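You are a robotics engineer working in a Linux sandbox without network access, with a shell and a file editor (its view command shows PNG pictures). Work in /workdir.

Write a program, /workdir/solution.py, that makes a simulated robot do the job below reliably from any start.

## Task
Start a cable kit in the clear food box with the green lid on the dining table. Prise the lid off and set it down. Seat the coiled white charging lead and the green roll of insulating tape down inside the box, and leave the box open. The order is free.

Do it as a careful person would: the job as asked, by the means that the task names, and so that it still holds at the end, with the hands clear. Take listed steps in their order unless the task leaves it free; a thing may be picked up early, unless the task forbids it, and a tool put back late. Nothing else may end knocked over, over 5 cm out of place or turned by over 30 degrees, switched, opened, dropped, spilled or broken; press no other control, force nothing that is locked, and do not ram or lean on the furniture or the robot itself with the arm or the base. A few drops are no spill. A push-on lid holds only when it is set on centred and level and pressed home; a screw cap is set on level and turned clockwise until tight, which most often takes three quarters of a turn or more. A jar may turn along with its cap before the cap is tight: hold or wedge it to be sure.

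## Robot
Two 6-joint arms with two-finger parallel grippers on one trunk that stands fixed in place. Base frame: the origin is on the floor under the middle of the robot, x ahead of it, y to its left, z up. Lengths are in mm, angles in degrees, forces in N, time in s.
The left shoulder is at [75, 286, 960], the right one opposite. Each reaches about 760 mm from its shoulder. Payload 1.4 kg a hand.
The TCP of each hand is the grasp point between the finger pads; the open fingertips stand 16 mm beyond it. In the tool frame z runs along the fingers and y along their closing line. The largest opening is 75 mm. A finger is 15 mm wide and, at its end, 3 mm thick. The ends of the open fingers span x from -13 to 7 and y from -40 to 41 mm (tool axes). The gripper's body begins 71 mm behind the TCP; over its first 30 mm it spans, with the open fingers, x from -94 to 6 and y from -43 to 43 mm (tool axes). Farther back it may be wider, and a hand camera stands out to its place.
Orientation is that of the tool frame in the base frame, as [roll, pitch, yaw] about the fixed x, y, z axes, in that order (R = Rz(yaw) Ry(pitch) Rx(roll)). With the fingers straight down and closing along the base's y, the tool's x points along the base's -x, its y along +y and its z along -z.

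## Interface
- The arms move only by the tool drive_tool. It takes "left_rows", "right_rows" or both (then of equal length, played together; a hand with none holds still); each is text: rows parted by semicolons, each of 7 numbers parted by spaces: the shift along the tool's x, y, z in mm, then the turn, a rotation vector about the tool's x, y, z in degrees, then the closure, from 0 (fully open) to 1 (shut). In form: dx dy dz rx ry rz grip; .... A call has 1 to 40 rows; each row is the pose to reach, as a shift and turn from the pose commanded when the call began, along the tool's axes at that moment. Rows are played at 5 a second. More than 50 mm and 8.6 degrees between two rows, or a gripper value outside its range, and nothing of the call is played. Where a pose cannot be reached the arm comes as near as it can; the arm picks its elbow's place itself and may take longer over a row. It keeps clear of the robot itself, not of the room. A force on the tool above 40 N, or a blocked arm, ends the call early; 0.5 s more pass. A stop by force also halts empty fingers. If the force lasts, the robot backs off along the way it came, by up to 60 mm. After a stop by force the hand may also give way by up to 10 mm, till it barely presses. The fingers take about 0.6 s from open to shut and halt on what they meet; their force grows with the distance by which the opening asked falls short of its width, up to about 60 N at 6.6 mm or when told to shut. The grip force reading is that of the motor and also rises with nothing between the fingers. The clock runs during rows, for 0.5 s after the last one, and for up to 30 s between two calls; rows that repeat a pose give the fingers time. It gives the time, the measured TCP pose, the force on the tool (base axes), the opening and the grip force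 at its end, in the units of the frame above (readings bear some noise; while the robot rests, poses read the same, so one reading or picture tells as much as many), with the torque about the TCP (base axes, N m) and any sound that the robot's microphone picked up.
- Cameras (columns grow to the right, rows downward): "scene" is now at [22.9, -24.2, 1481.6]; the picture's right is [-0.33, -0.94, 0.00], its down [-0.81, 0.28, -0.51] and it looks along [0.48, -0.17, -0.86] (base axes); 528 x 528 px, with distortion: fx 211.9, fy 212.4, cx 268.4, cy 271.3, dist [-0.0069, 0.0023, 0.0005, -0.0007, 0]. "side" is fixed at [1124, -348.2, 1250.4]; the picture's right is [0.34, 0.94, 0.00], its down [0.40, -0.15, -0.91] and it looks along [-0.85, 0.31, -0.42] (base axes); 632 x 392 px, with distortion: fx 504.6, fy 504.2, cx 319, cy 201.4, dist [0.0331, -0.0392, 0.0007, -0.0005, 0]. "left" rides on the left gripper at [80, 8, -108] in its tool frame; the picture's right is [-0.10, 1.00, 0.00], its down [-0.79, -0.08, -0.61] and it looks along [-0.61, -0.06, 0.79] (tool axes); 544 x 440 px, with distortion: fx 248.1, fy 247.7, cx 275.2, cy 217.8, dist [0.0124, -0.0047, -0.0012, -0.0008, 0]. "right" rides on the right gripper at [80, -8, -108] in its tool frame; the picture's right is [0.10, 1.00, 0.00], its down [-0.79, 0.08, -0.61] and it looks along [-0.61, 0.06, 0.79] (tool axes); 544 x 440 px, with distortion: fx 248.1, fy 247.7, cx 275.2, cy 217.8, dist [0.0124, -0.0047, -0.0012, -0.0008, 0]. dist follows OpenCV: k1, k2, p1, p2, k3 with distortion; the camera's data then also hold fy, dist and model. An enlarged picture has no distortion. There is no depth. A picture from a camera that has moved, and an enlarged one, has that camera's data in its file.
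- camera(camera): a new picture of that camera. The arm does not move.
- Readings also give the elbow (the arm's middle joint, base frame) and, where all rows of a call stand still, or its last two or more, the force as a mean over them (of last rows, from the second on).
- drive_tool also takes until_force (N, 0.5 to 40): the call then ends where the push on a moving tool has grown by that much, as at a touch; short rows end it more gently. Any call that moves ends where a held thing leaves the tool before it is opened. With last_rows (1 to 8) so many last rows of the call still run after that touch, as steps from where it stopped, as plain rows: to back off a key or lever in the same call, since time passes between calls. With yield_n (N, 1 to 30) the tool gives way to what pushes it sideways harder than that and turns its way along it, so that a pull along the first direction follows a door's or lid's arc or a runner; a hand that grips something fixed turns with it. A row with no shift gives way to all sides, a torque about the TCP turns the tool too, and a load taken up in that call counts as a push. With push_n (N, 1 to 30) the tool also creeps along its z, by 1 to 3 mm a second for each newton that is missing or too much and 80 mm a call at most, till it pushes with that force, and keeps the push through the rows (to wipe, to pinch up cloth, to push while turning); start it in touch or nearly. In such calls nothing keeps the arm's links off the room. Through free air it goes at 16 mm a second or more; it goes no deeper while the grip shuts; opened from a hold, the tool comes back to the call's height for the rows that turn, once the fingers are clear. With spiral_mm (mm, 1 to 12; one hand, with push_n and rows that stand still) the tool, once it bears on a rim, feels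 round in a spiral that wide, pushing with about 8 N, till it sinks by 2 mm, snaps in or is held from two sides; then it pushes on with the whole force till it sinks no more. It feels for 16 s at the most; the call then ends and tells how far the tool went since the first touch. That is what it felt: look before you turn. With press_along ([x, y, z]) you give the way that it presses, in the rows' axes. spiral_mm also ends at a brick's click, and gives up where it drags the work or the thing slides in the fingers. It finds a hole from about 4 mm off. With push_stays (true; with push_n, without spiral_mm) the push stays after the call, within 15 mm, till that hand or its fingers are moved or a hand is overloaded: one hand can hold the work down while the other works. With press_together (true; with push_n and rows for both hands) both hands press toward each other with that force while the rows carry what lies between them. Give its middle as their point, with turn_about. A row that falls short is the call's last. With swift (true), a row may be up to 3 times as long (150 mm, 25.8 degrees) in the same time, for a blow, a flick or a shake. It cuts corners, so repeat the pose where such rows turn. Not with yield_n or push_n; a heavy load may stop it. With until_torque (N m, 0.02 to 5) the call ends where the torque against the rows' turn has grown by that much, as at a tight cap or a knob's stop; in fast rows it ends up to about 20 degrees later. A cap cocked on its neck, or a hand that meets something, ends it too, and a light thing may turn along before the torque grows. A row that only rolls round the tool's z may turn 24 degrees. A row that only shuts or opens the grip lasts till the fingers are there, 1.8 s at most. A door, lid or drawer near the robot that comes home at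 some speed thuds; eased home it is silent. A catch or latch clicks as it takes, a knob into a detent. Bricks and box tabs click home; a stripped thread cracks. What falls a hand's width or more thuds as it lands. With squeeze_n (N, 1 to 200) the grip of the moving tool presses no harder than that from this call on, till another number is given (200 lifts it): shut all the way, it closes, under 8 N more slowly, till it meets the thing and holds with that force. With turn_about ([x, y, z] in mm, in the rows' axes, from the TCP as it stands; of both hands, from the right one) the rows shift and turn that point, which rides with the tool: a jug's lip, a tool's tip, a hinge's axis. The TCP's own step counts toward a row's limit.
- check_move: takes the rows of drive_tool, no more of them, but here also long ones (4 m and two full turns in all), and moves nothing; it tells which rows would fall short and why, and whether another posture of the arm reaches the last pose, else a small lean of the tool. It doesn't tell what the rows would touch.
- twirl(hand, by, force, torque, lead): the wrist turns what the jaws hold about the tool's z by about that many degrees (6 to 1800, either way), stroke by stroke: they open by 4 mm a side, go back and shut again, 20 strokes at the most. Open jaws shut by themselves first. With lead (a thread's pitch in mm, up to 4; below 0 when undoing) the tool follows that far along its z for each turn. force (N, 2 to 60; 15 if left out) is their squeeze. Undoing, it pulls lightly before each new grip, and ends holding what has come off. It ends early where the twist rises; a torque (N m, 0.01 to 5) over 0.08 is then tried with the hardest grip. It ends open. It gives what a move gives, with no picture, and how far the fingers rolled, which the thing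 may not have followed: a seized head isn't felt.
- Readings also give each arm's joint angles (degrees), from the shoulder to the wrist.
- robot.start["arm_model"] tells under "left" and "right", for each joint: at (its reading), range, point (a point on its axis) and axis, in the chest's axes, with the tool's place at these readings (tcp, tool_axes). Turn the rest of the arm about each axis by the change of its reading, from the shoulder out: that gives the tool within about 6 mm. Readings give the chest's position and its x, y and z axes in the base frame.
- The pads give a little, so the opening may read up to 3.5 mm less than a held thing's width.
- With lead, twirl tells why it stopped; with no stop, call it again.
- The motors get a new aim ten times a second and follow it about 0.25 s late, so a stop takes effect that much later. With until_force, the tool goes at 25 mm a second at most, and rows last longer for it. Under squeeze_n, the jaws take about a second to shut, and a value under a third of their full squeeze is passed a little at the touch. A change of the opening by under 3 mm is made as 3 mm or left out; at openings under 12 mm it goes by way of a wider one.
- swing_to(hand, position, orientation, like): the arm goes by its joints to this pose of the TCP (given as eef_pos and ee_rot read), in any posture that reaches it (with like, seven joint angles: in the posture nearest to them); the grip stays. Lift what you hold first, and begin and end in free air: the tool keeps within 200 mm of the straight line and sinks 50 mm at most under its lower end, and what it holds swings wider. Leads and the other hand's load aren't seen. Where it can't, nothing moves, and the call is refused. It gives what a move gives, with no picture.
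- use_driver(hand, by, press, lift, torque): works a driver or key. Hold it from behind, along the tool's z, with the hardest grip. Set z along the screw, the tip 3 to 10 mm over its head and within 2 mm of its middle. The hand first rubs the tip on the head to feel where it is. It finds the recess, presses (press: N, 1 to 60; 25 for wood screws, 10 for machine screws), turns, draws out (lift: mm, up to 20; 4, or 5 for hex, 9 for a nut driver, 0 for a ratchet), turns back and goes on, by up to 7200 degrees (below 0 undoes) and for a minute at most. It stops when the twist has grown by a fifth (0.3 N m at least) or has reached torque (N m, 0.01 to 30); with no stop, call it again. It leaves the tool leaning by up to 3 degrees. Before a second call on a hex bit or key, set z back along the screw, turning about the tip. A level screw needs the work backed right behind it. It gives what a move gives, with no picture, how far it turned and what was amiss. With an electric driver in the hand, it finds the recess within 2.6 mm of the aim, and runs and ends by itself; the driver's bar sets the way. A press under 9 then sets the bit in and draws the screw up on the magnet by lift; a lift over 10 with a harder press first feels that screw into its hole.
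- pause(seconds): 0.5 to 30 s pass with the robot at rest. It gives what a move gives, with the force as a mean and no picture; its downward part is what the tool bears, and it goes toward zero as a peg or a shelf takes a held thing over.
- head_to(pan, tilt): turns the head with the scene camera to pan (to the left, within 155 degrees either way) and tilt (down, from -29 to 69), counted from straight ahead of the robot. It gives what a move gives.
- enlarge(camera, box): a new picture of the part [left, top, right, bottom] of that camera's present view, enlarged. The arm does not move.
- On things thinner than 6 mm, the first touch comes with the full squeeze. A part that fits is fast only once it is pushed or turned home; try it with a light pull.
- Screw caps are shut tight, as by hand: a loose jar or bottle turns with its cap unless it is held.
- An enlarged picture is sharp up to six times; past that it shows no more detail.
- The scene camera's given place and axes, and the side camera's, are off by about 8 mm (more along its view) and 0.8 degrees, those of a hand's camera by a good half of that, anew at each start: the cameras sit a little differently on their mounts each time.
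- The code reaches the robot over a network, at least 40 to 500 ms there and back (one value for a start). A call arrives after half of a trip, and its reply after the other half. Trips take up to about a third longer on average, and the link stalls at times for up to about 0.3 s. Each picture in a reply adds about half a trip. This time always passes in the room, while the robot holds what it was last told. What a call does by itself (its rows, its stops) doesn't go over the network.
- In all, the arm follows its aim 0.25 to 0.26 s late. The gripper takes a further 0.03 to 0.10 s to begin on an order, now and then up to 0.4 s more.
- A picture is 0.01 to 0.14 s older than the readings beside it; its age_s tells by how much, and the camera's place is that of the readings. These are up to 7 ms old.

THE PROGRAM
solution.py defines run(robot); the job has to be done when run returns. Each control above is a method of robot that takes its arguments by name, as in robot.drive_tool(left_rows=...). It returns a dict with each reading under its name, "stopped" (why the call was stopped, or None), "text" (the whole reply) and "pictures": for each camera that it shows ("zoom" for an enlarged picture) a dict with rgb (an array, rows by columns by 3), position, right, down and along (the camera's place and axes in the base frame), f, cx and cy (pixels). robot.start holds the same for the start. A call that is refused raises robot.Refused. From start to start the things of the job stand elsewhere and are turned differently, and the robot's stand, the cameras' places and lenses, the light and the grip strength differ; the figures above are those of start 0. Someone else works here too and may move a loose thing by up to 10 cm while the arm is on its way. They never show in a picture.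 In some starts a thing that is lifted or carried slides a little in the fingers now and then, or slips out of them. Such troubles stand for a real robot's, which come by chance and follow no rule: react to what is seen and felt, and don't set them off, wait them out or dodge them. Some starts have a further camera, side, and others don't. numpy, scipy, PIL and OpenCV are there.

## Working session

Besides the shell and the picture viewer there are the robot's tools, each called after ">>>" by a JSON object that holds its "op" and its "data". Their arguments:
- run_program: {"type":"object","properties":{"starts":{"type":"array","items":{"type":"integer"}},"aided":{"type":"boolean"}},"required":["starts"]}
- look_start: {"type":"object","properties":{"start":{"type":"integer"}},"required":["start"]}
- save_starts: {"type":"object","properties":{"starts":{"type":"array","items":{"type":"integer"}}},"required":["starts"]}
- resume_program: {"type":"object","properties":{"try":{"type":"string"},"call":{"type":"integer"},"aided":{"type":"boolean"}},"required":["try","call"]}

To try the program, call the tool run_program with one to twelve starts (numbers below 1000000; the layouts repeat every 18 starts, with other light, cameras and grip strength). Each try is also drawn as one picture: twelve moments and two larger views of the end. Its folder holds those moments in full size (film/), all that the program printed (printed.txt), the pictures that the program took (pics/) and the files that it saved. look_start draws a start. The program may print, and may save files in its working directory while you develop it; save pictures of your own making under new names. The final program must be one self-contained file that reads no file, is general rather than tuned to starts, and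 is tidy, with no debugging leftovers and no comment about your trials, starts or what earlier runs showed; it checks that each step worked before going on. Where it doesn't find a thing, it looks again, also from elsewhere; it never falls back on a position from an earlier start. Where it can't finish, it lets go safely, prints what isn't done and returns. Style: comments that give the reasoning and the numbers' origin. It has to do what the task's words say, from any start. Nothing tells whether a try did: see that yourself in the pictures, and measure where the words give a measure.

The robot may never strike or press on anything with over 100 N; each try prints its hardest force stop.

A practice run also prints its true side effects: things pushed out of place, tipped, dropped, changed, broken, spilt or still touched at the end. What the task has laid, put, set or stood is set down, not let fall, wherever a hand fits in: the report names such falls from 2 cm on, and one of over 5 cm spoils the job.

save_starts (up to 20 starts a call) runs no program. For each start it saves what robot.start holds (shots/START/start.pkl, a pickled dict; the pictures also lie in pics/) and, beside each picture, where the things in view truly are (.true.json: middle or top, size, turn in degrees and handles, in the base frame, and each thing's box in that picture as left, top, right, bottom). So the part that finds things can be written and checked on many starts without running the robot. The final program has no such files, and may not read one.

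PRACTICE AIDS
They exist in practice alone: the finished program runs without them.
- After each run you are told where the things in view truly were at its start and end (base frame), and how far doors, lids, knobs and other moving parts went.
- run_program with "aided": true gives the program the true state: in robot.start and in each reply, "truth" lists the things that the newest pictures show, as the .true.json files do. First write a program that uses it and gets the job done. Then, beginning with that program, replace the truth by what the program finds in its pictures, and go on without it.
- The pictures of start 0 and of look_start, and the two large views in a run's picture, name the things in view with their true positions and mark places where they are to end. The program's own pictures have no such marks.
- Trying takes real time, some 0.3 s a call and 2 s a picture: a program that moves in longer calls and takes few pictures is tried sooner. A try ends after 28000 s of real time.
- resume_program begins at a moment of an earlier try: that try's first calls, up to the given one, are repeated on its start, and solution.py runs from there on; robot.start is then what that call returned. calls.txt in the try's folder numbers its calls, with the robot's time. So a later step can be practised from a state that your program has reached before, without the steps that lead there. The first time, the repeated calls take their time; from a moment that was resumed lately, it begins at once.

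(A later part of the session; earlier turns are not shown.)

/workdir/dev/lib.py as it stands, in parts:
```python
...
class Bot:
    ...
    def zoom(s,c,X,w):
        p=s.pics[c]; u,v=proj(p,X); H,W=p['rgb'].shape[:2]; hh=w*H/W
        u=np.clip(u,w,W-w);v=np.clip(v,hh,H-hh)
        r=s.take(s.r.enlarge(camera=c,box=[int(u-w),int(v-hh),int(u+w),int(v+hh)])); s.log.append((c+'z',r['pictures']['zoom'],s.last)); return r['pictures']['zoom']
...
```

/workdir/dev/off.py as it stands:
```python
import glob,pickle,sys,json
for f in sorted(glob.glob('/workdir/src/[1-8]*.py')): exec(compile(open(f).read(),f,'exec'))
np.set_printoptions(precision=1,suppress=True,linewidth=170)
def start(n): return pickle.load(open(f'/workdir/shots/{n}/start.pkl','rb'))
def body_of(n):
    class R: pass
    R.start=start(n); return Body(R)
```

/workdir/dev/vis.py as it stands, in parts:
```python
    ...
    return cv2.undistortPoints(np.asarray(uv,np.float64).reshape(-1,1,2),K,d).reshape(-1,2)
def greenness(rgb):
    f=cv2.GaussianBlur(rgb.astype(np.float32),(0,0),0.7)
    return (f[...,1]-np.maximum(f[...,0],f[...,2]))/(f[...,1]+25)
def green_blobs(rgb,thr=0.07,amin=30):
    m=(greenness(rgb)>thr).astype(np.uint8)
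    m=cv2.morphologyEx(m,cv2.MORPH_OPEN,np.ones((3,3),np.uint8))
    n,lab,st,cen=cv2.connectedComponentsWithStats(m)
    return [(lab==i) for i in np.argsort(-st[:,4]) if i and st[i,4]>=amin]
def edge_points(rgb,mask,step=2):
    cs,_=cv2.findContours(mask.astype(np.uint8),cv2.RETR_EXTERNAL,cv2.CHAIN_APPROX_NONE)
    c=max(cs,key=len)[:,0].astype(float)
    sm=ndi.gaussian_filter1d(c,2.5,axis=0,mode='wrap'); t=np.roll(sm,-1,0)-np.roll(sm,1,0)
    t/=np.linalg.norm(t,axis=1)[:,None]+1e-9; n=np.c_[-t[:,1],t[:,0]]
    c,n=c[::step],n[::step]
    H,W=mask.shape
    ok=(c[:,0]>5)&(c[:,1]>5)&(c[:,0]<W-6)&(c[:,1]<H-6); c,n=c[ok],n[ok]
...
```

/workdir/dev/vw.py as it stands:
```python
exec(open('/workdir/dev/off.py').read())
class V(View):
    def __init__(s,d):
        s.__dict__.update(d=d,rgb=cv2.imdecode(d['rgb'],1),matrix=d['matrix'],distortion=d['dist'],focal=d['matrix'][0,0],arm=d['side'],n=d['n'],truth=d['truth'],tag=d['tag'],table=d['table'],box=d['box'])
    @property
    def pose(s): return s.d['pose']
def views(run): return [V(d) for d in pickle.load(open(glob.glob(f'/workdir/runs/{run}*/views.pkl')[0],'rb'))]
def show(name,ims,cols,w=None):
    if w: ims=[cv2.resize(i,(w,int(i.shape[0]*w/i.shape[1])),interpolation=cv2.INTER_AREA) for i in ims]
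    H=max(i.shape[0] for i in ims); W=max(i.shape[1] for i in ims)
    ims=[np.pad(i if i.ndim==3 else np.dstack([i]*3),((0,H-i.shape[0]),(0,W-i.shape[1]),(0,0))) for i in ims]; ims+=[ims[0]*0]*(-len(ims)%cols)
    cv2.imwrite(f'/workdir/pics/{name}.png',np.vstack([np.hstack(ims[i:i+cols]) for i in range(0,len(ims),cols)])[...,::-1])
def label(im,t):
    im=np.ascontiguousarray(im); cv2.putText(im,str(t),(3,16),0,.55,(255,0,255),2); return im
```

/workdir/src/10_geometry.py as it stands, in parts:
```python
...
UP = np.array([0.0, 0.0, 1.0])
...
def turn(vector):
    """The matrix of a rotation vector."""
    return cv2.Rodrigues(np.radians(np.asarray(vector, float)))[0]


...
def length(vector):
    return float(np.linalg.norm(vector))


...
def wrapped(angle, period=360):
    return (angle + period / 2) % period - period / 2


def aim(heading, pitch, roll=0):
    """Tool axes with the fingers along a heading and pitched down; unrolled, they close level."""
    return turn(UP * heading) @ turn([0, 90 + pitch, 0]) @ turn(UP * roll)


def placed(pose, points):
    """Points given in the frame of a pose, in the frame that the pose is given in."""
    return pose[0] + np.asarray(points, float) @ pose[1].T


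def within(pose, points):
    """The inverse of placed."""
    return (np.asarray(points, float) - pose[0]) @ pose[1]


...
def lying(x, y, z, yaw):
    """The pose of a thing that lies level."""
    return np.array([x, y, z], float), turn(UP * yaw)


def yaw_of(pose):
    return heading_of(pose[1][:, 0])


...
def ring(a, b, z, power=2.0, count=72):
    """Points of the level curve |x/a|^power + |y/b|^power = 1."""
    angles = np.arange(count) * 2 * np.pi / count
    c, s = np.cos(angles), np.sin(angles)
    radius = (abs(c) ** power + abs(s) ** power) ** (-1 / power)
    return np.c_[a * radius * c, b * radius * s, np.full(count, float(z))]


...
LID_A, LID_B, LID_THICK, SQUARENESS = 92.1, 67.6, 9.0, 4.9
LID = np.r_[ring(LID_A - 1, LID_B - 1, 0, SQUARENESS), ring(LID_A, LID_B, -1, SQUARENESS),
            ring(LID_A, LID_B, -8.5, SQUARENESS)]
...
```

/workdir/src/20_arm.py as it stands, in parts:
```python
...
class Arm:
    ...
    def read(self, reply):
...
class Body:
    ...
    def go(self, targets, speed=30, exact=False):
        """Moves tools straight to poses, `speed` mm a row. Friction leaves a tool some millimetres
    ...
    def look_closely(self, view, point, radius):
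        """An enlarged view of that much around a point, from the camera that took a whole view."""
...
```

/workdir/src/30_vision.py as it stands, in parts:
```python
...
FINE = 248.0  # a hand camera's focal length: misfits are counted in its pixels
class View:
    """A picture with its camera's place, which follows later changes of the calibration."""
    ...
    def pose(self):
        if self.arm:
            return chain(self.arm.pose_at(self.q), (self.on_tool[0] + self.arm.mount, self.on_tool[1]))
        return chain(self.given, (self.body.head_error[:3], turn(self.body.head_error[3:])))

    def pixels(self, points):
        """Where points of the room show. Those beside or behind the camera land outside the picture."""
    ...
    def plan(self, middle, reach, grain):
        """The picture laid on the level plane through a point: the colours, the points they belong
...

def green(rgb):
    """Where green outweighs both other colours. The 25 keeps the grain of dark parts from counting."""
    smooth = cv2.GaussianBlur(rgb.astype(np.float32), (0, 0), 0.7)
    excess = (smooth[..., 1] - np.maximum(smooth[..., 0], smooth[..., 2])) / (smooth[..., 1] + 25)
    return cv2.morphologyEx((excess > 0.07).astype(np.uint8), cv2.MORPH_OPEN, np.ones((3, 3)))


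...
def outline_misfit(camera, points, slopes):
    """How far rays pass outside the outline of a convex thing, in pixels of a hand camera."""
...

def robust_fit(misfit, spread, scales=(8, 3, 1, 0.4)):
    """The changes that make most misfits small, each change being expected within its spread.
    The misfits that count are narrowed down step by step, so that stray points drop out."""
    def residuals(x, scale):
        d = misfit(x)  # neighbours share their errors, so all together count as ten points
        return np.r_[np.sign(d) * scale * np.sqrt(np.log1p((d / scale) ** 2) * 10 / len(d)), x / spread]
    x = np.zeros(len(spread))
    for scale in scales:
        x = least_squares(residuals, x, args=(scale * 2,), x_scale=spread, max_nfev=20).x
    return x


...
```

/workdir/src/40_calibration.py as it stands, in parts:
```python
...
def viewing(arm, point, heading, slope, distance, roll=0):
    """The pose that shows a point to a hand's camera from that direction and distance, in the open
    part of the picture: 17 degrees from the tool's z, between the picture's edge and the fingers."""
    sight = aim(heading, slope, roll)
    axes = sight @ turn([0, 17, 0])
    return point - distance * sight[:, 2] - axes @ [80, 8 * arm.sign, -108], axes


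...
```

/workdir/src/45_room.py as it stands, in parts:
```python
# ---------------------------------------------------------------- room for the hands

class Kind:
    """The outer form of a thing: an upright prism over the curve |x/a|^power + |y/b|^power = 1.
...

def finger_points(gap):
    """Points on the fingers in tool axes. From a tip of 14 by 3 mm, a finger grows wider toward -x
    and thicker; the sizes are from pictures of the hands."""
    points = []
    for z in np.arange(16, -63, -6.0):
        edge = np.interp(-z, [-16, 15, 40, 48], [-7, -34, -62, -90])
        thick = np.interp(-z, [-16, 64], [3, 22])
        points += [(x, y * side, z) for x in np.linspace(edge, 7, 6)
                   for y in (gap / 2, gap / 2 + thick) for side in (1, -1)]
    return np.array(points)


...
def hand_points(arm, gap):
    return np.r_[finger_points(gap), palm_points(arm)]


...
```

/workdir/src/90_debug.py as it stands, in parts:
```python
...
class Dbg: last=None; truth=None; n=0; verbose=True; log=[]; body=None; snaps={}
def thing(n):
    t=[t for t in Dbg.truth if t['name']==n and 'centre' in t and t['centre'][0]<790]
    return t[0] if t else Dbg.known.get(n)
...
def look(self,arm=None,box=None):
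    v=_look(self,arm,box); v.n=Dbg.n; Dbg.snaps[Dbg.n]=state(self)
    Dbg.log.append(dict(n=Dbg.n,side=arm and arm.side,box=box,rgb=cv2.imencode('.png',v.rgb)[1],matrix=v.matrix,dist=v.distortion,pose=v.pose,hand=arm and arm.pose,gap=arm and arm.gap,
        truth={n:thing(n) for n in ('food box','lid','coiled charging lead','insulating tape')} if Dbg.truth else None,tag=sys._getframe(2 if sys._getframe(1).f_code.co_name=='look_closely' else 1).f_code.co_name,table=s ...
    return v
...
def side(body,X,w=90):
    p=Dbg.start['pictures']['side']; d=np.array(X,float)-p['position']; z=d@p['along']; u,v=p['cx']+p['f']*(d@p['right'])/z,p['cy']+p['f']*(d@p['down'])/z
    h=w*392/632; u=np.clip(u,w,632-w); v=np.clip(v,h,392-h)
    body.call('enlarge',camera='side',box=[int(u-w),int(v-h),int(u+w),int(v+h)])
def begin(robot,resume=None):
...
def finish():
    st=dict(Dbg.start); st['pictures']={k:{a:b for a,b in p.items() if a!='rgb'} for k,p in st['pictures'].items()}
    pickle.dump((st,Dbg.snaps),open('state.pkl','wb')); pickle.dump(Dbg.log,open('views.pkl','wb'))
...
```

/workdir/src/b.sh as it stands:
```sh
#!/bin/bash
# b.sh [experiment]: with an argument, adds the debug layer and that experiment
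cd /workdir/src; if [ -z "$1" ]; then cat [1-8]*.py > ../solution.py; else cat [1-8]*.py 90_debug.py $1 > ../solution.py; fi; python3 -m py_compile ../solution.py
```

View /workdir/pics/t.png

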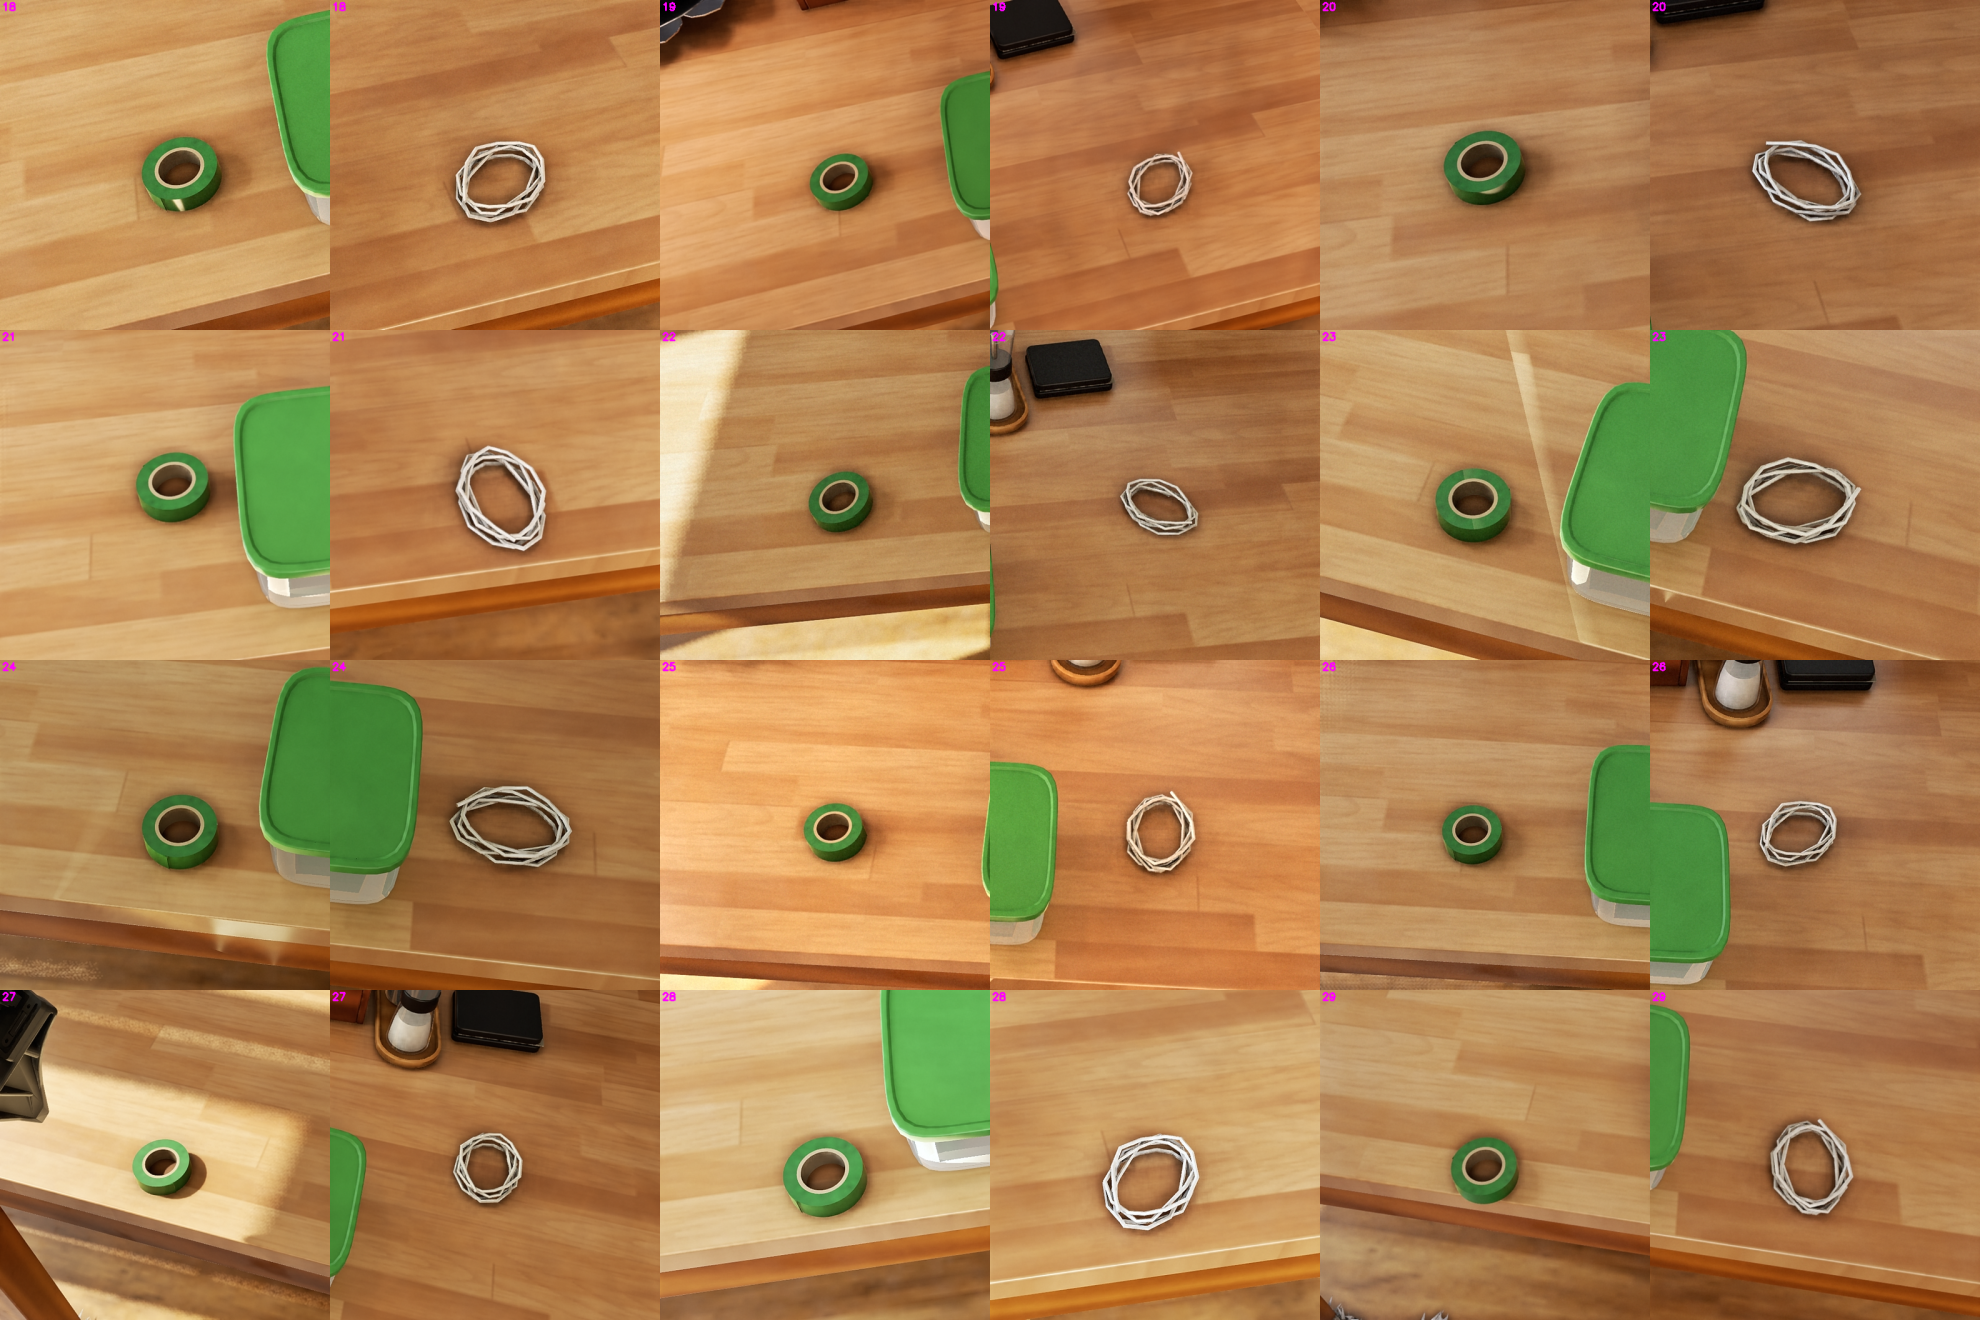

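View /workdir/pics/u.png

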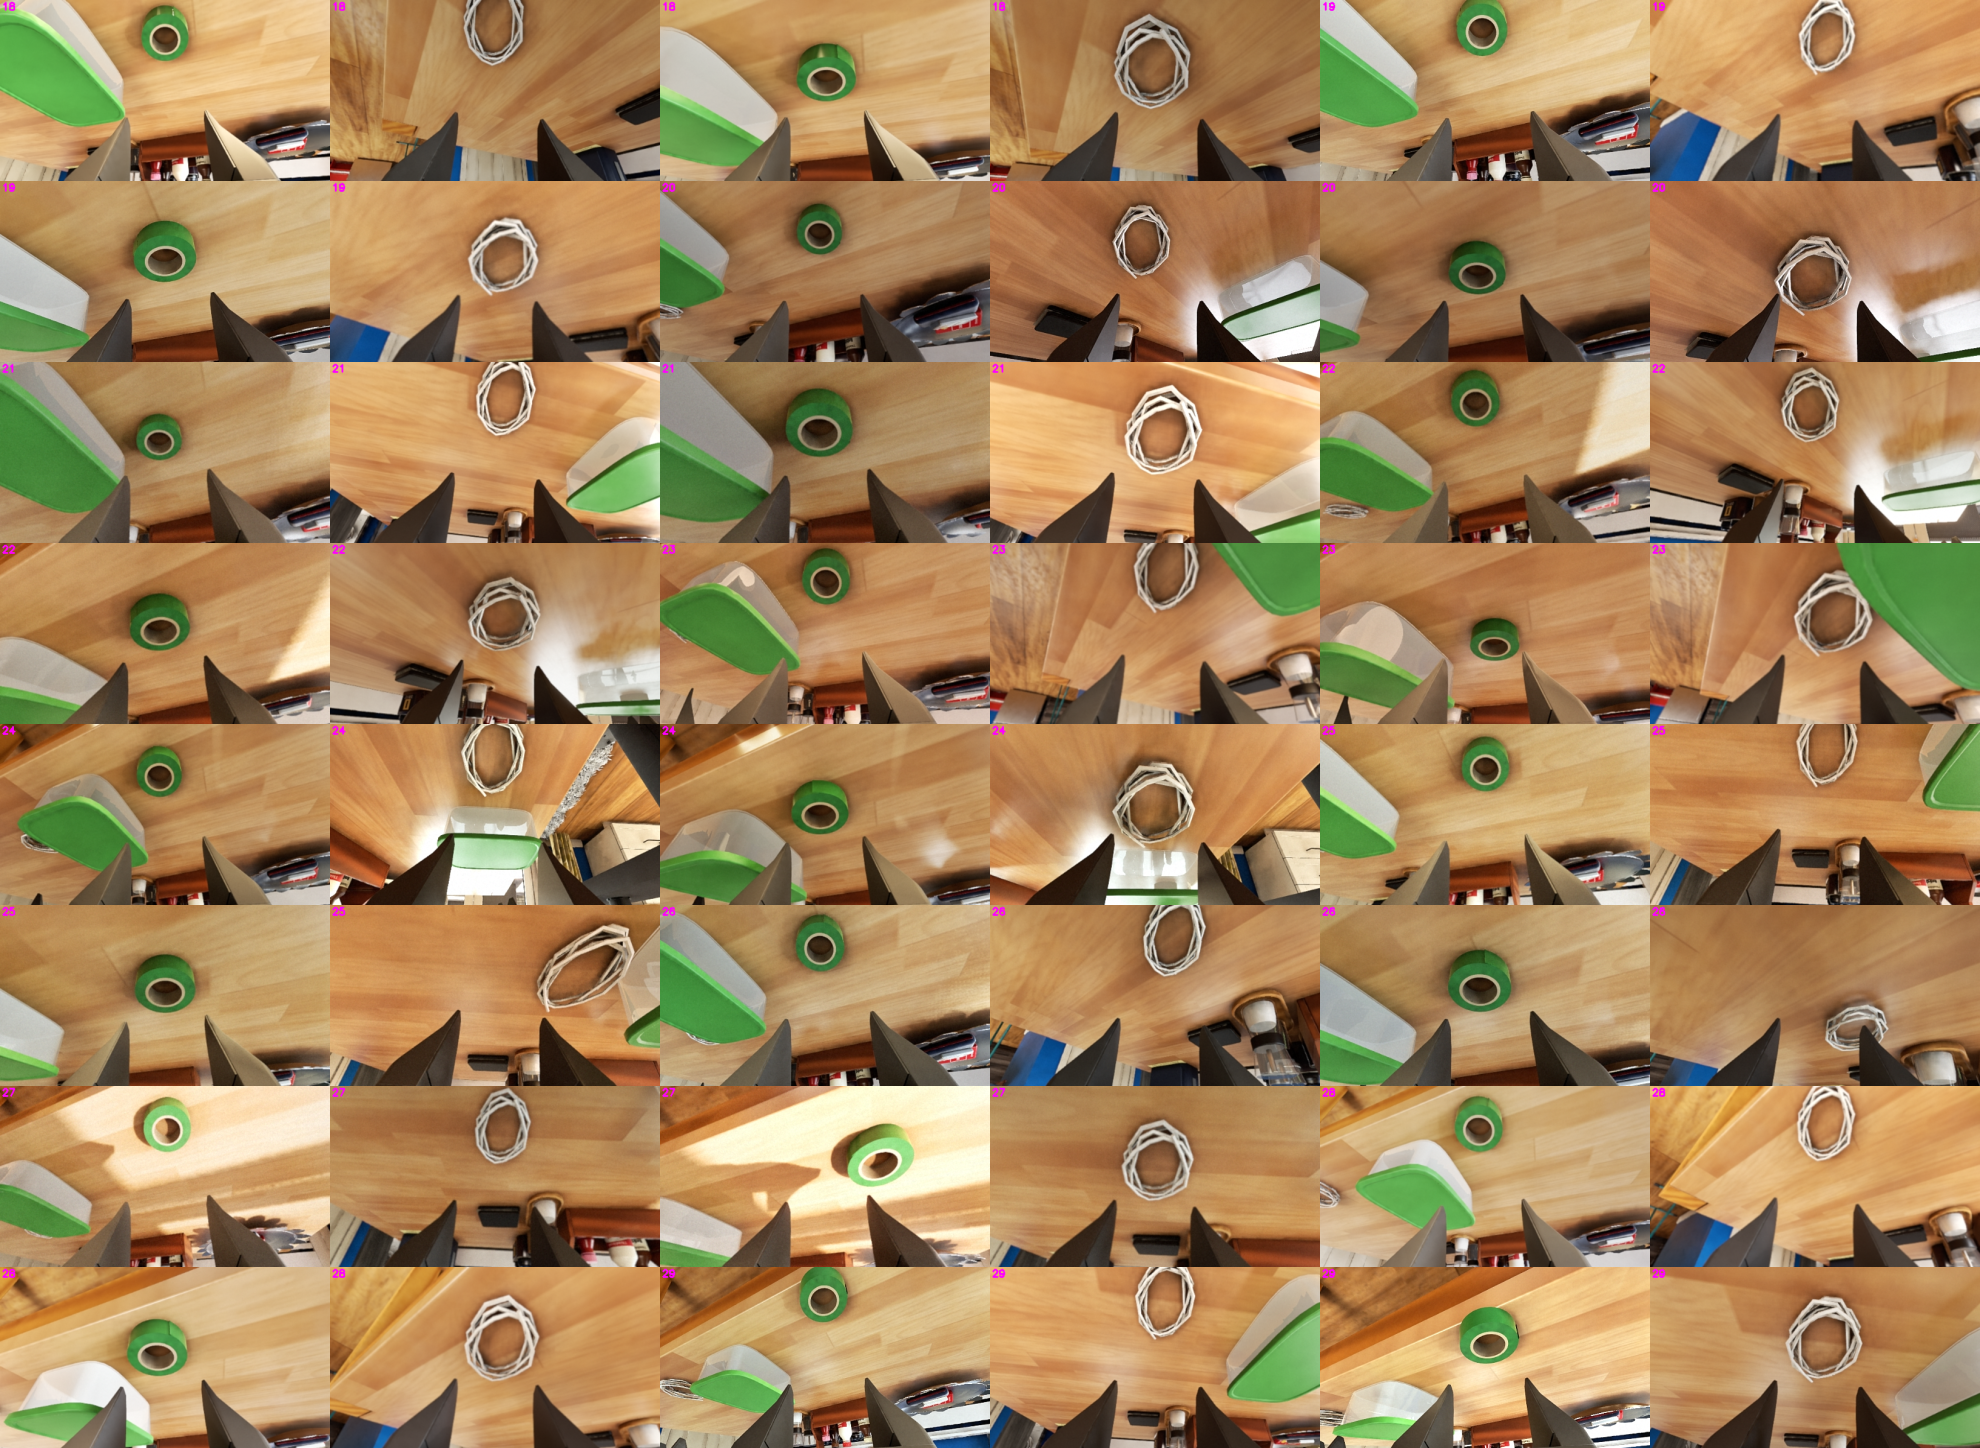

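```bash
cd /workdir/src; cat > x13.py <<'E'
def run(robot):
    body=begin(robot,('044_start0',94)); Dbg.verbose=None
    try:
        A=body.right
        whole=body.look(); body.look_closely(whole,np.array([538,-48,800.]),130)
        for h,p in ((0,65),(45,65),(90,65)):
            body.go({A:(np.array([540,-60,900.]),aim(h,p))},40); body.look(A)
            if h==90:
                side(body,A.pose[0]-A.pose[1][:,2]*60,130); whole=body.look(); body.look_closely(whole,A.pose[0]-A.pose[1][:,2]*60,130)
        body.go({A:(np.array([640,-230,900.]),aim(70,65))},40)
        p=Dbg.start['pictures']['side']; X=A.pose[0]-A.pose[1][:,2]*60; side(body,X,130); pickle.dump((A.pose,A.gap),open('hand.pkl','wb'))
        for h,p in ((20,60),(20,45)):
            body.go({A:viewing(A,np.array([538,-48,790.]),h,p+17,260)},40); body.look(A)
    except Trouble as e: print('TROUBLE',e)
    finally: finish()
E
./b.sh x13.py
```

```text
(no output)
```

>>> {"op": "resume_program", "data": {"try": "044_start0", "call": 94, "aided": true}}

```text
start 0: the program ran to its end; ended at 131 s after 17 calls; force stops 0; side effects: none; picture: runs/049_start0/film.png
truly, at the start (base frame, mm): food box middle [530.0, -50.0, 795.0], turned 0.0 degrees; coiled charging lead middle [524.0, -319.0, 771.0], turned -144.0 degrees; insulating tape middle [530.0, 107.0, 769.0], turned -125.0 degrees; lid middle [530.0, -50.0, 828.0], turned 0.0 degrees
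truly, at the end (base frame, mm): food box middle [530.0, -53.0, 795.0], turned -4.0 degrees; coiled charging lead middle [524.0, -319.0, 771.0], turned -144.0 degrees; food box top [530.0, -53.0, 764.0], turned -4.0 degrees; insulating tape middle [530.0, 107.0, 769.0], turned -125.0 degrees; lid middle [661.0, 230.0, 765.0], turned 31.0 degrees; salt mill top middle [853.0, -144.0, 881.0], turned to 0.0 degrees (shut 0.0, open 360.0); salt mill middle [853.0, -144.0, 810.0], turned -90.0 degrees; lid middle [902.0, -32.0, 886.0], turned -30.0 degrees; chilli sauce bottle middle [902.0, -32.0, 829.0], turned -30.0 degrees; lid middle [902.0, 53.0, 921.0], turned -40.0 degrees; mayonnaise bottle middle [902.0, 53.0, 847.0], turned -40.0 degrees; mill tray middle [898.0, -138.0, 767.0], turned -82.0 degrees; pepper mill top middle [942.0, -132.0, 881.0], turned to 0.0 degrees (shut 0.0, open 360.0); condiment caddy middle [928.0, 55.0, 867.0], turned -87.0 degrees
truly, parts that move: salt mill top turns from 0 (shut) to 360 (open) degrees: 0 at the start, 0 to 0 on the way, 0 at the end; pepper mill top turns from 0 (shut) to 360 (open) degrees: 0 at the start, 0 to 0 on the way, 0 at the end; wallet flap turns from 0 (shut) to 175 (open) degrees: -0 at the start, -0 to -0 on the way, -0 at the end
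box [530, -53, 795] y-4 t0 | lid [661, 230, 765] y31 t0 | coil [524, -319, 771] y-144 t0 | tape [530, 107, 769] y-125 t0
```

```bash
cd /workdir/dev; cat > r10.py <<'E'
exec(open('/workdir/dev/vw.py').read())
vs=views('049'); ims=[label(v.rgb.copy(),v.n) for v in vs if v.tag!='x'][1:]
zs=sorted(glob.glob('/workdir/runs/049*/pics/*zoom.json')); 
b=body_of(0); pose,gap=pickle.load(open(glob.glob('/workdir/runs/049*/hand.pkl')[0],'rb'))
z=json.load(open(zs[-1])); im=cv2.imread(zs[-1][:-4]+'png')[...,::-1].copy(); z['rgb']=im
v=View(b,z,None); im2=im.copy()
for u,w in v.pixels(placed((pose[0]-[8.4,5,0],pose[1]),hand_points(b.right,gap))): cv2.circle(im2,(int(u),int(w)),1,(255,0,0),-1)
show('t',ims+[im,im2],4,500)
E
python3 r10.py
```

```text
(no output)
```

View /workdir/pics/t.png

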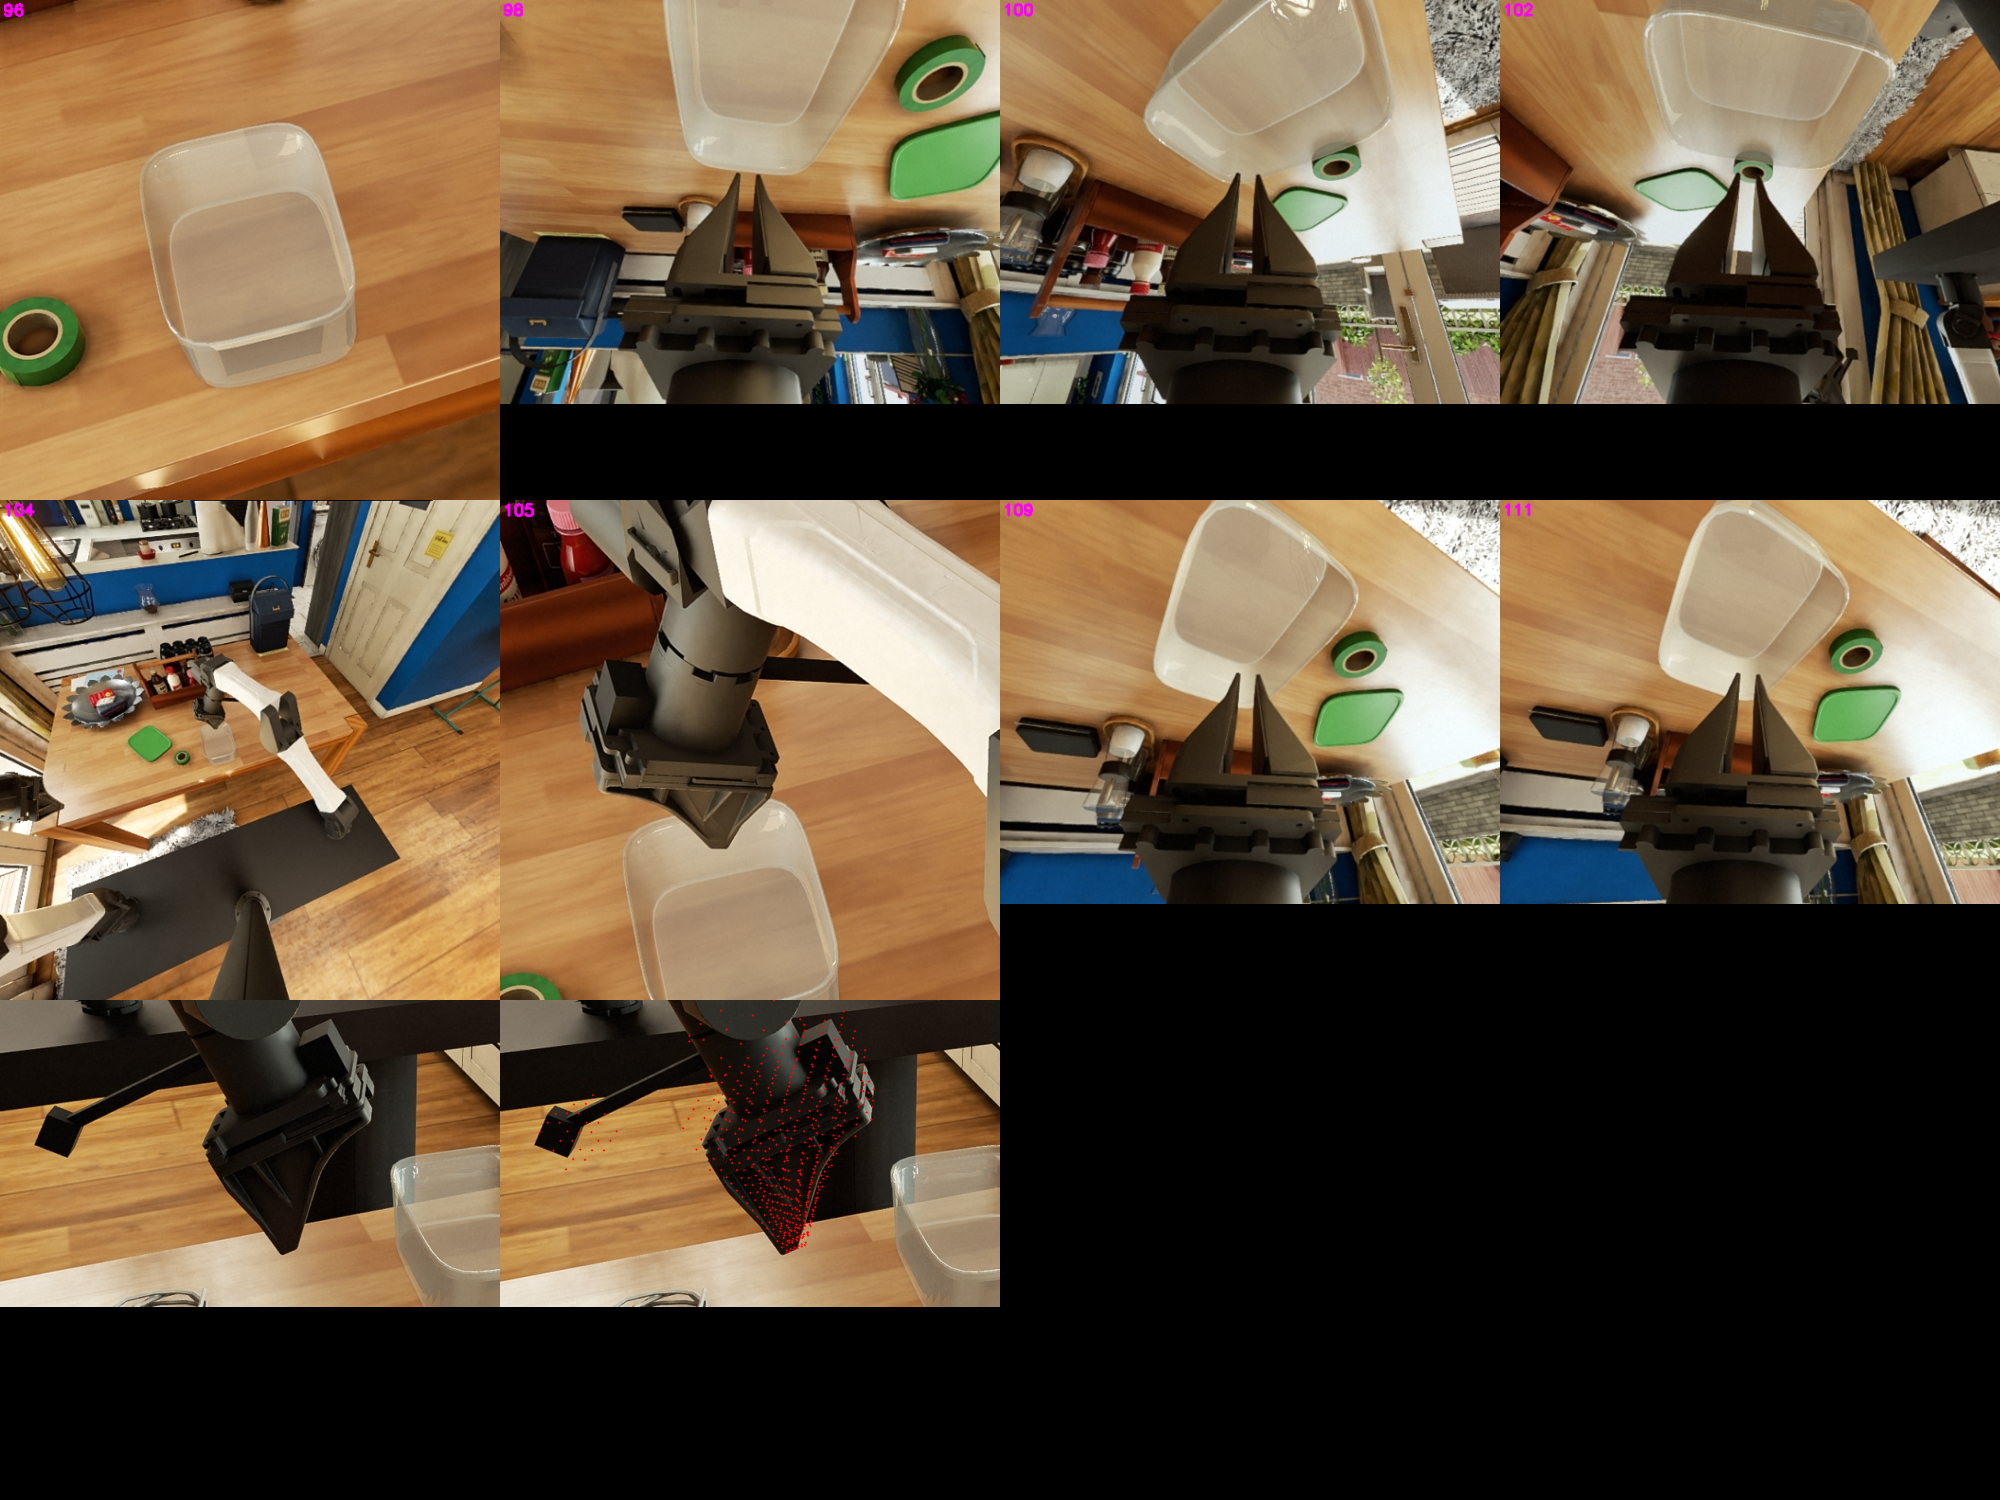

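```bash
cd /workdir/src; python3 - <<'E'
import re
s=open('30_vision.py').read()
s=s.replace('''def green(rgb):
    """Where green outweighs both other colours. The 25 keeps the grain of dark parts from counting."""
    smooth = cv2.GaussianBlur(rgb.astype(np.float32), (0, 0), 0.7)
    excess = (smooth[..., 1] - np.maximum(smooth[..., 0], smooth[..., 2])) / (smooth[..., 1] + 25)
    return cv2.morphologyEx((excess > 0.07).astype(np.uint8), cv2.MORPH_OPEN, np.ones((3, 3)))
''','''def greenness(rgb):
    """How far green outweighs both other colours. The 25 keeps the grain of dark parts from counting."""
    smooth = cv2.GaussianBlur(rgb.astype(np.float32), (0, 0), 0.7)
    return (smooth[..., 1] - np.maximum(smooth[..., 0], smooth[..., 2])) / (smooth[..., 1] + 25)


def paleness(rgb):
    """High for white, middling for the milky box, and low for wood, green and the dark hands."""
    smooth = cv2.GaussianBlur(rgb.astype(np.float32), (0, 0), 0.7)
    return smooth.min(2) / (smooth.max(2) + 100)


def green(rgb):
    return cv2.morphologyEx((greenness(rgb) > 0.07).astype(np.uint8), cv2.MORPH_OPEN, np.ones((3, 3)))
''')
open('30_vision.py','w').write(s)
s=open('45_room.py').read()
a=s.index('# ------'); b=s.index('def finger_points')
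open('45_room.py','w').write('# ---------------------------------------------------------------- room for the hands\n\n'+s[b:])
open('35_things.py','w').write('''# ---------------------------------------------------------------- the things

class Kind:
    """A thing whose outline from above is the curve |x/a|^power + |y/b|^power = 1. Its frame is at
    the middle of its top. `shape` are points on its hull, `colour` tells it from the table, and
    `hole` is the part of its half sizes that shows the ground."""

    def __init__(self, name, a, b, height, power, colour, shape, hole=0.0):
        self.name, self.a, self.b, self.height, self.power = name, a, b, height, power
        self.colour, self.shape, self.hole = colour, np.concatenate(shape), hole

    def outside(self, local):
        """About how far points in the thing's frame lie outside its outline, seen from above."""
        x, y = abs(local[..., 0]) + 1e-6, abs(local[..., 1]) + 1e-6
        size = ((x / self.a) ** self.power + (y / self.b) ** self.power) ** (1 / self.power)
        slope = np.hypot((x / self.a / size) ** (self.power - 1) / self.a,
                         (y / self.b / size) ** (self.power - 1) / self.b)
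        return (size - 1) / slope

    def room(self, pose, points):
        """How near points come to the thing."""
        local = within(pose, points)
        return float(np.maximum(self.outside(local), local[..., 2]).min())


LID_KIND = Kind("lid", LID_A, LID_B, LID_THICK, SQUARENESS, greenness, [LID])
BOX = Kind("box", 88.0, 65.0, 69.0, SQUARENESS, paleness,
           [ring(88, 65, 0, SQUARENESS), ring(82, 59, -64, SQUARENESS), ring(79, 56, -69, SQUARENESS)])
TAPE = Kind("tape", 31.0, 31.0, 19.0, 2.0, greenness, [ring(31, 31, 0), ring(31, 31, -19)], 0.35)
COIL = Kind("lead", 47.0, 34.0, 22.0, 2.0, paleness, [ring(47, 34, -2), ring(47, 34, -20)], 0.4)


def spot(view, kind, middle, reach, yaws=range(0, 180, 15)):
    """Rough poses of a thing whose top lies near a point, with their contrast, the likeliest first.
    Its outline is laid on the picture everywhere and compared with what is just outside, sector by
    sector. Two sectors of eight may be hidden; a patch of sun or a long edge fails in more."""
    grain, band = (4.0, 12) if kind is BOX else (2.0, 8)
    camera, plane = view.pose[0], middle - UP * kind.height / 2
    colours, points, shown = view.plan(plane, reach + 1.6 * kind.a, grain)
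    picture = np.where(shown, kind.colour(colours), np.median(kind.colour(colours)[shown]) if shown.any() else 0)
    half = int((kind.a + band + kind.height) / grain)
    rows, columns = np.mgrid[-half:half + 1, -half:half + 1]
    sectors = (np.arctan2(rows, columns) / np.pi * 4).round().astype(int) % 8

    def mean_over(mask):
        return cv2.filter2D(picture.astype(np.float32), -1, (mask / max(mask.sum(), 1)).astype(np.float32))

    yaws = [0] if kind.a == kind.b else list(yaws)
    scores = []
    for yaw in yaws:
        sight = placed(lying(*middle, yaw), kind.shape) - camera
        shadow = camera + sight * (plane - camera)[2] / sight[:, 2:] - plane
        inside = np.zeros(sectors.shape, np.uint8)
        cv2.fillConvexPoly(inside, cv2.convexHull((shadow[:, :2] / grain + half).round().astype(np.int32)), 1)
        depth = (ndimage.distance_transform_edt(inside) - ndimage.distance_transform_edt(1 - inside)) * grain
        hole = mean_over(depth > depth.max() - kind.hole * kind.b) if kind.hole else -np.inf
        contrasts = [mean_over((sectors == i) & (depth > 0) & (depth <= band))
                     - np.maximum(mean_over((sectors == i) & (depth < 0) & (depth >= -band)), hole)
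                     for i in range(8)]
        scores.append(np.sort(contrasts, 0)[2:5].mean(0))
    best = np.where(abs(points - plane).max(2) <= reach, np.max(scores, 0), -1)
    peaks = np.argwhere((best == ndimage.maximum_filter(best, int(kind.b / grain))) & (best > 0.015))
    found = [(best[i, j], lying(*points[i, j, :2], middle[2], yaws[np.argmax(np.array(scores)[:, i, j])]))
             for i, j in sorted(peaks, key=lambda peak: -best[tuple(peak)])[:4]]
    return found


def edges_near(view, picture, points, reach):
    """Looks across the outline of points for the outermost place where a picture's value falls steeply.
    Gives the rays to these places, and at how many places the outline is in view."""
    corners = cv2.convexHull(view.pixels(points).astype(np.float32))[:, 0].astype(float)
    corners = np.r_[corners, corners[:1]]
    run = np.r_[0, np.cumsum(np.linalg.norm(np.diff(corners, axis=0), axis=1))]
    outline = np.stack([np.interp(np.arange(120) * run[-1] / 120, run, c) for c in corners.T], 1)
    along = np.roll(outline, -1, 0) - np.roll(outline, 1, 0)
    outward = along[:, ::-1] * [1, -1] / (np.linalg.norm(along, axis=1, keepdims=True) + 1e-9)
    scale = view.focal / max(within(view.pose, points)[:, 2].mean(), 50)
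    steps = np.arange(-reach * scale - 3, reach * scale + 3, 0.25)
    across = outline[:, None] + steps[:, None] * outward[:, None]
    seen = ((across >= 0) & (across < np.array(picture.shape[::-1]) - 1)).all((1, 2))
    values = cv2.remap(picture, across.astype(np.float32), None, cv2.INTER_LINEAR)
    fall = -ndimage.gaussian_filter1d(values, 4, axis=1, order=1, mode="nearest")
    steep = (fall == ndimage.maximum_filter1d(fall, 9, axis=1)) & (fall > 0.5 * fall.max(1, keepdims=True))
    steep &= fall > 0.0015  # per quarter pixel; the wood's own figure stays below this
    last = len(steps) - 1 - np.argmax(steep[:, ::-1], 1)
    edges = across[np.arange(len(across)), last][seen & steep.any(1)]
    return (view.slopes(edges) if len(edges) else edges), seen.sum()


def fit_edges(view, kind, guess, spread, reach=10):
    """Fits a thing to its edges, beginning at a guess; `spread` tells how far that may be off in
    shift and turn. Gives the pose and the part of its outline that agrees."""
    camera, picture, share = view.pose, kind.colour(view.rgb), 0.0
    scale = FINE / length(guess[0] - camera[0])  # of misfits, per mm

    def moved(x):
        return guess[0] + x[:3], turn(x[3:]) @ guess[1]

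    def misfit(x):
        return outline_misfit(camera, placed(moved(x), kind.shape), slopes) / scale

    x = np.zeros(6)
    for width in (reach, 5):
        slopes, seen = edges_near(view, picture, placed(moved(x), kind.shape), width)
        if len(slopes) < 25:
            return guess, 0.0
        x = robust_fit(misfit, np.array(spread, float), (width / 3, 0.8), x)
        share = (abs(misfit(x)) < 2.2).sum() / max(seen, 70)
    return moved(x), share


''')
s=open('30_vision.py').read()
s=s.replace("def robust_fit(misfit, spread, scales=(8, 3, 1, 0.4)):","def robust_fit(misfit, spread, scales=(8, 3, 1, 0.4), x=np.zeros(6)):").replace("    x = np.zeros(len(spread))\n    for scale","    for scale")
open('30_vision.py','w').write(s)
E
cd ../dev; cat > r11.py <<'E'
exec(open('/workdir/dev/vw.py').read())
import time
NM={TAPE:'insulating tape',COIL:'coiled charging lead',BOX:'food box'}
def tp(v,k):
    t=v.truth[NM[k]]; return lying(*t['centre'][:2],760+k.height,t['yaw']+90*(k is COIL))
def draw(v,k,pose,im=None,col=(255,0,0)):
    im=v.rgb.copy() if im is None else im
    cv2.polylines(im,[(cv2.convexHull(v.pixels(placed(pose,k.shape)).astype(np.float32))*16).astype(np.int32)],True,col,1,cv2.LINE_AA,4); return im
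def crop(v,im,pose,r=90):
    u,w=np.clip(v.pixels(pose[0]-8*UP).astype(int),0,500); im=np.pad(im,((r,r+100),(r,r+100),(0,0))); return im[w:w+2*r,u:u+2*r]
if __name__=='__main__':
  ims=[]
  for s in range(18,30):
    vs=views(f'048_start{s}'); o=[]
    for k in (TAPE,COIL):
        t0=time.time(); f=spot(vs[0],k,np.array([560,0,760+k.height]),480); t=tp(vs[0],k)
        o.append(' '.join(f'{c:.3f}@{length(p[0]-t[0]):.0f}' for c,p in f[:3])+' %.1fs'%(time.time()-t0))
    print(s,' | '.join(o))
    o=[]
    for v,k in zip(vs[1:],[TAPE,COIL]*3):
        t=tp(v,k); f=spot(v,k,t[0]+[10,-10,0],50)
        if not f: o.append('none'); continue
        p,sh=fit_edges(v,k,f[0][1],[8,8,10 if v.arm else 1,3 if v.arm else .5,3 if v.arm else .5,15])
        o.append(f'{f[0][0]:.2f} {length(p[0]-f[0][1][0]):.0f} {sh:.2f}'+(f' y{wrapped(yaw_of(p)-yaw_of(t),180):.0f}' if k is COIL else ''))
        ims.append(label(crop(v,draw(v,k,p),p),s))
    print('    ',' | '.join(o))
  show('t',ims,12)
E
python3 r11.py
```

```text
18 0.308@7 0.159@448 0.116@441 0.4s | 0.162@8 0.066@528 0.058@569 4.9s
     0.42 1 1.00 | 0.20 3 0.82 y-11 | 0.46 4 0.98 | 0.18 12 0.93 y-1 | 0.39 3 0.99 | 0.19 9 0.87 y3
19 0.218@11 0.093@493 0.092@471 0.5s | 0.128@10 0.052@476 0.042@515 5.3s
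     0.42 1 0.97 | 0.18 2 0.69 y-12 | 0.53 4 1.00 | 0.22 4 0.79 y-10 | 0.49 6 1.00 | 0.21 3 0.89 y-9
20 0.299@11 0.107@377 0.079@460 0.4s | 0.163@8 0.055@462 0.045@422 4.9s
     0.46 2 1.00 | 0.20 2 0.76 y0 | 0.55 9 0.97 | 0.11 21 0.69 y21 | 0.53 10 0.99 | 0.08 16 0.83 y-13
21 0.304@22 0.124@432 0.104@381 0.4s | 0.181@11 0.054@586 0.049@671 5.7s
     0.53 1 1.00 | 0.24 1 0.93 y1 | none | 0.20 14 0.87 y-7 | none | 0.18 11 0.88 y-5
22 0.214@9 0.072@514 0.068@496 0.3s | 0.121@3 0.063@439 0.054@480 4.8s
     0.41 3 0.95 | 0.16 1 0.78 y-1 | 0.53 1 1.00 | 0.14 30 0.90 y-1 | 0.49 3 1.00 | 0.10 11 0.87 y-4
23 0.318@11 0.118@474 0.116@279 0.4s | 0.170@13 0.049@505 0.034@580 4.3s
     0.45 1 0.99 | 0.19 2 0.74 y-9 | 0.51 4 0.98 | 0.13 29 0.70 y-10 | 0.35 3 1.00 | 0.14 3 0.65 y1
24 0.328@13 0.150@523 0.101@292 0.4s | 0.166@18 0.040@502 0.039@585 5.1s
     0.53 2 1.00 | 0.20 2 0.88 y-5 | 0.58 5 0.99 | 0.18 18 0.80 y-10 | 0.56 5 1.00 | 0.11 13 0.82 y-11
25 0.213@8 0.114@447 0.100@426 0.4s | 0.141@8 0.054@444 0.049@498 4.7s
     0.45 0 1.00 | 0.19 3 0.71 y-5 | 0.52 5 0.97 | 0.15 4 0.87 y-6 | 0.50 7 0.99 | 0.13 8 0.81 y-19
26 0.272@16 0.101@444 0.080@332 0.4s | 0.143@16 0.059@439 0.053@492 4.8s
     0.48 1 0.99 | 0.18 1 0.88 y-9 | 0.53 10 0.98 | 0.18 22 0.83 y-5 | 0.48 11 1.00 | 0.12 9 0.82 y-18
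27 0.127@529 0.097@526 0.070@13 0.4s | 0.159@8 0.059@431 0.052@394 4.9s
     0.31 2 0.97 | 0.23 4 0.82 y-3 | 0.30 1 0.96 | 0.23 9 0.82 y-4 | 0.23 3 0.98 | 0.22 7 0.88 y-4
28 0.283@7 0.122@514 0.076@381 0.5s | 0.159@15 0.063@608 0.055@559 5.5s
     0.39 3 0.99 | 0.24 3 0.92 y-8 | 0.47 5 0.97 | 0.22 11 0.88 y-5 | 0.49 6 1.00 | 0.19 10 0.91 y-2
29 0.234@5 0.116@411 0.070@422 0.4s | 0.171@4 0.070@520 0.055@569 4.9s
     0.46 1 0.93 | 0.21 2 0.85 y1 | 0.27 14 1.00 | 0.21 11 0.81 y-8 | 0.13 16 0.99 | 0.15 9 0.84 y-8
```

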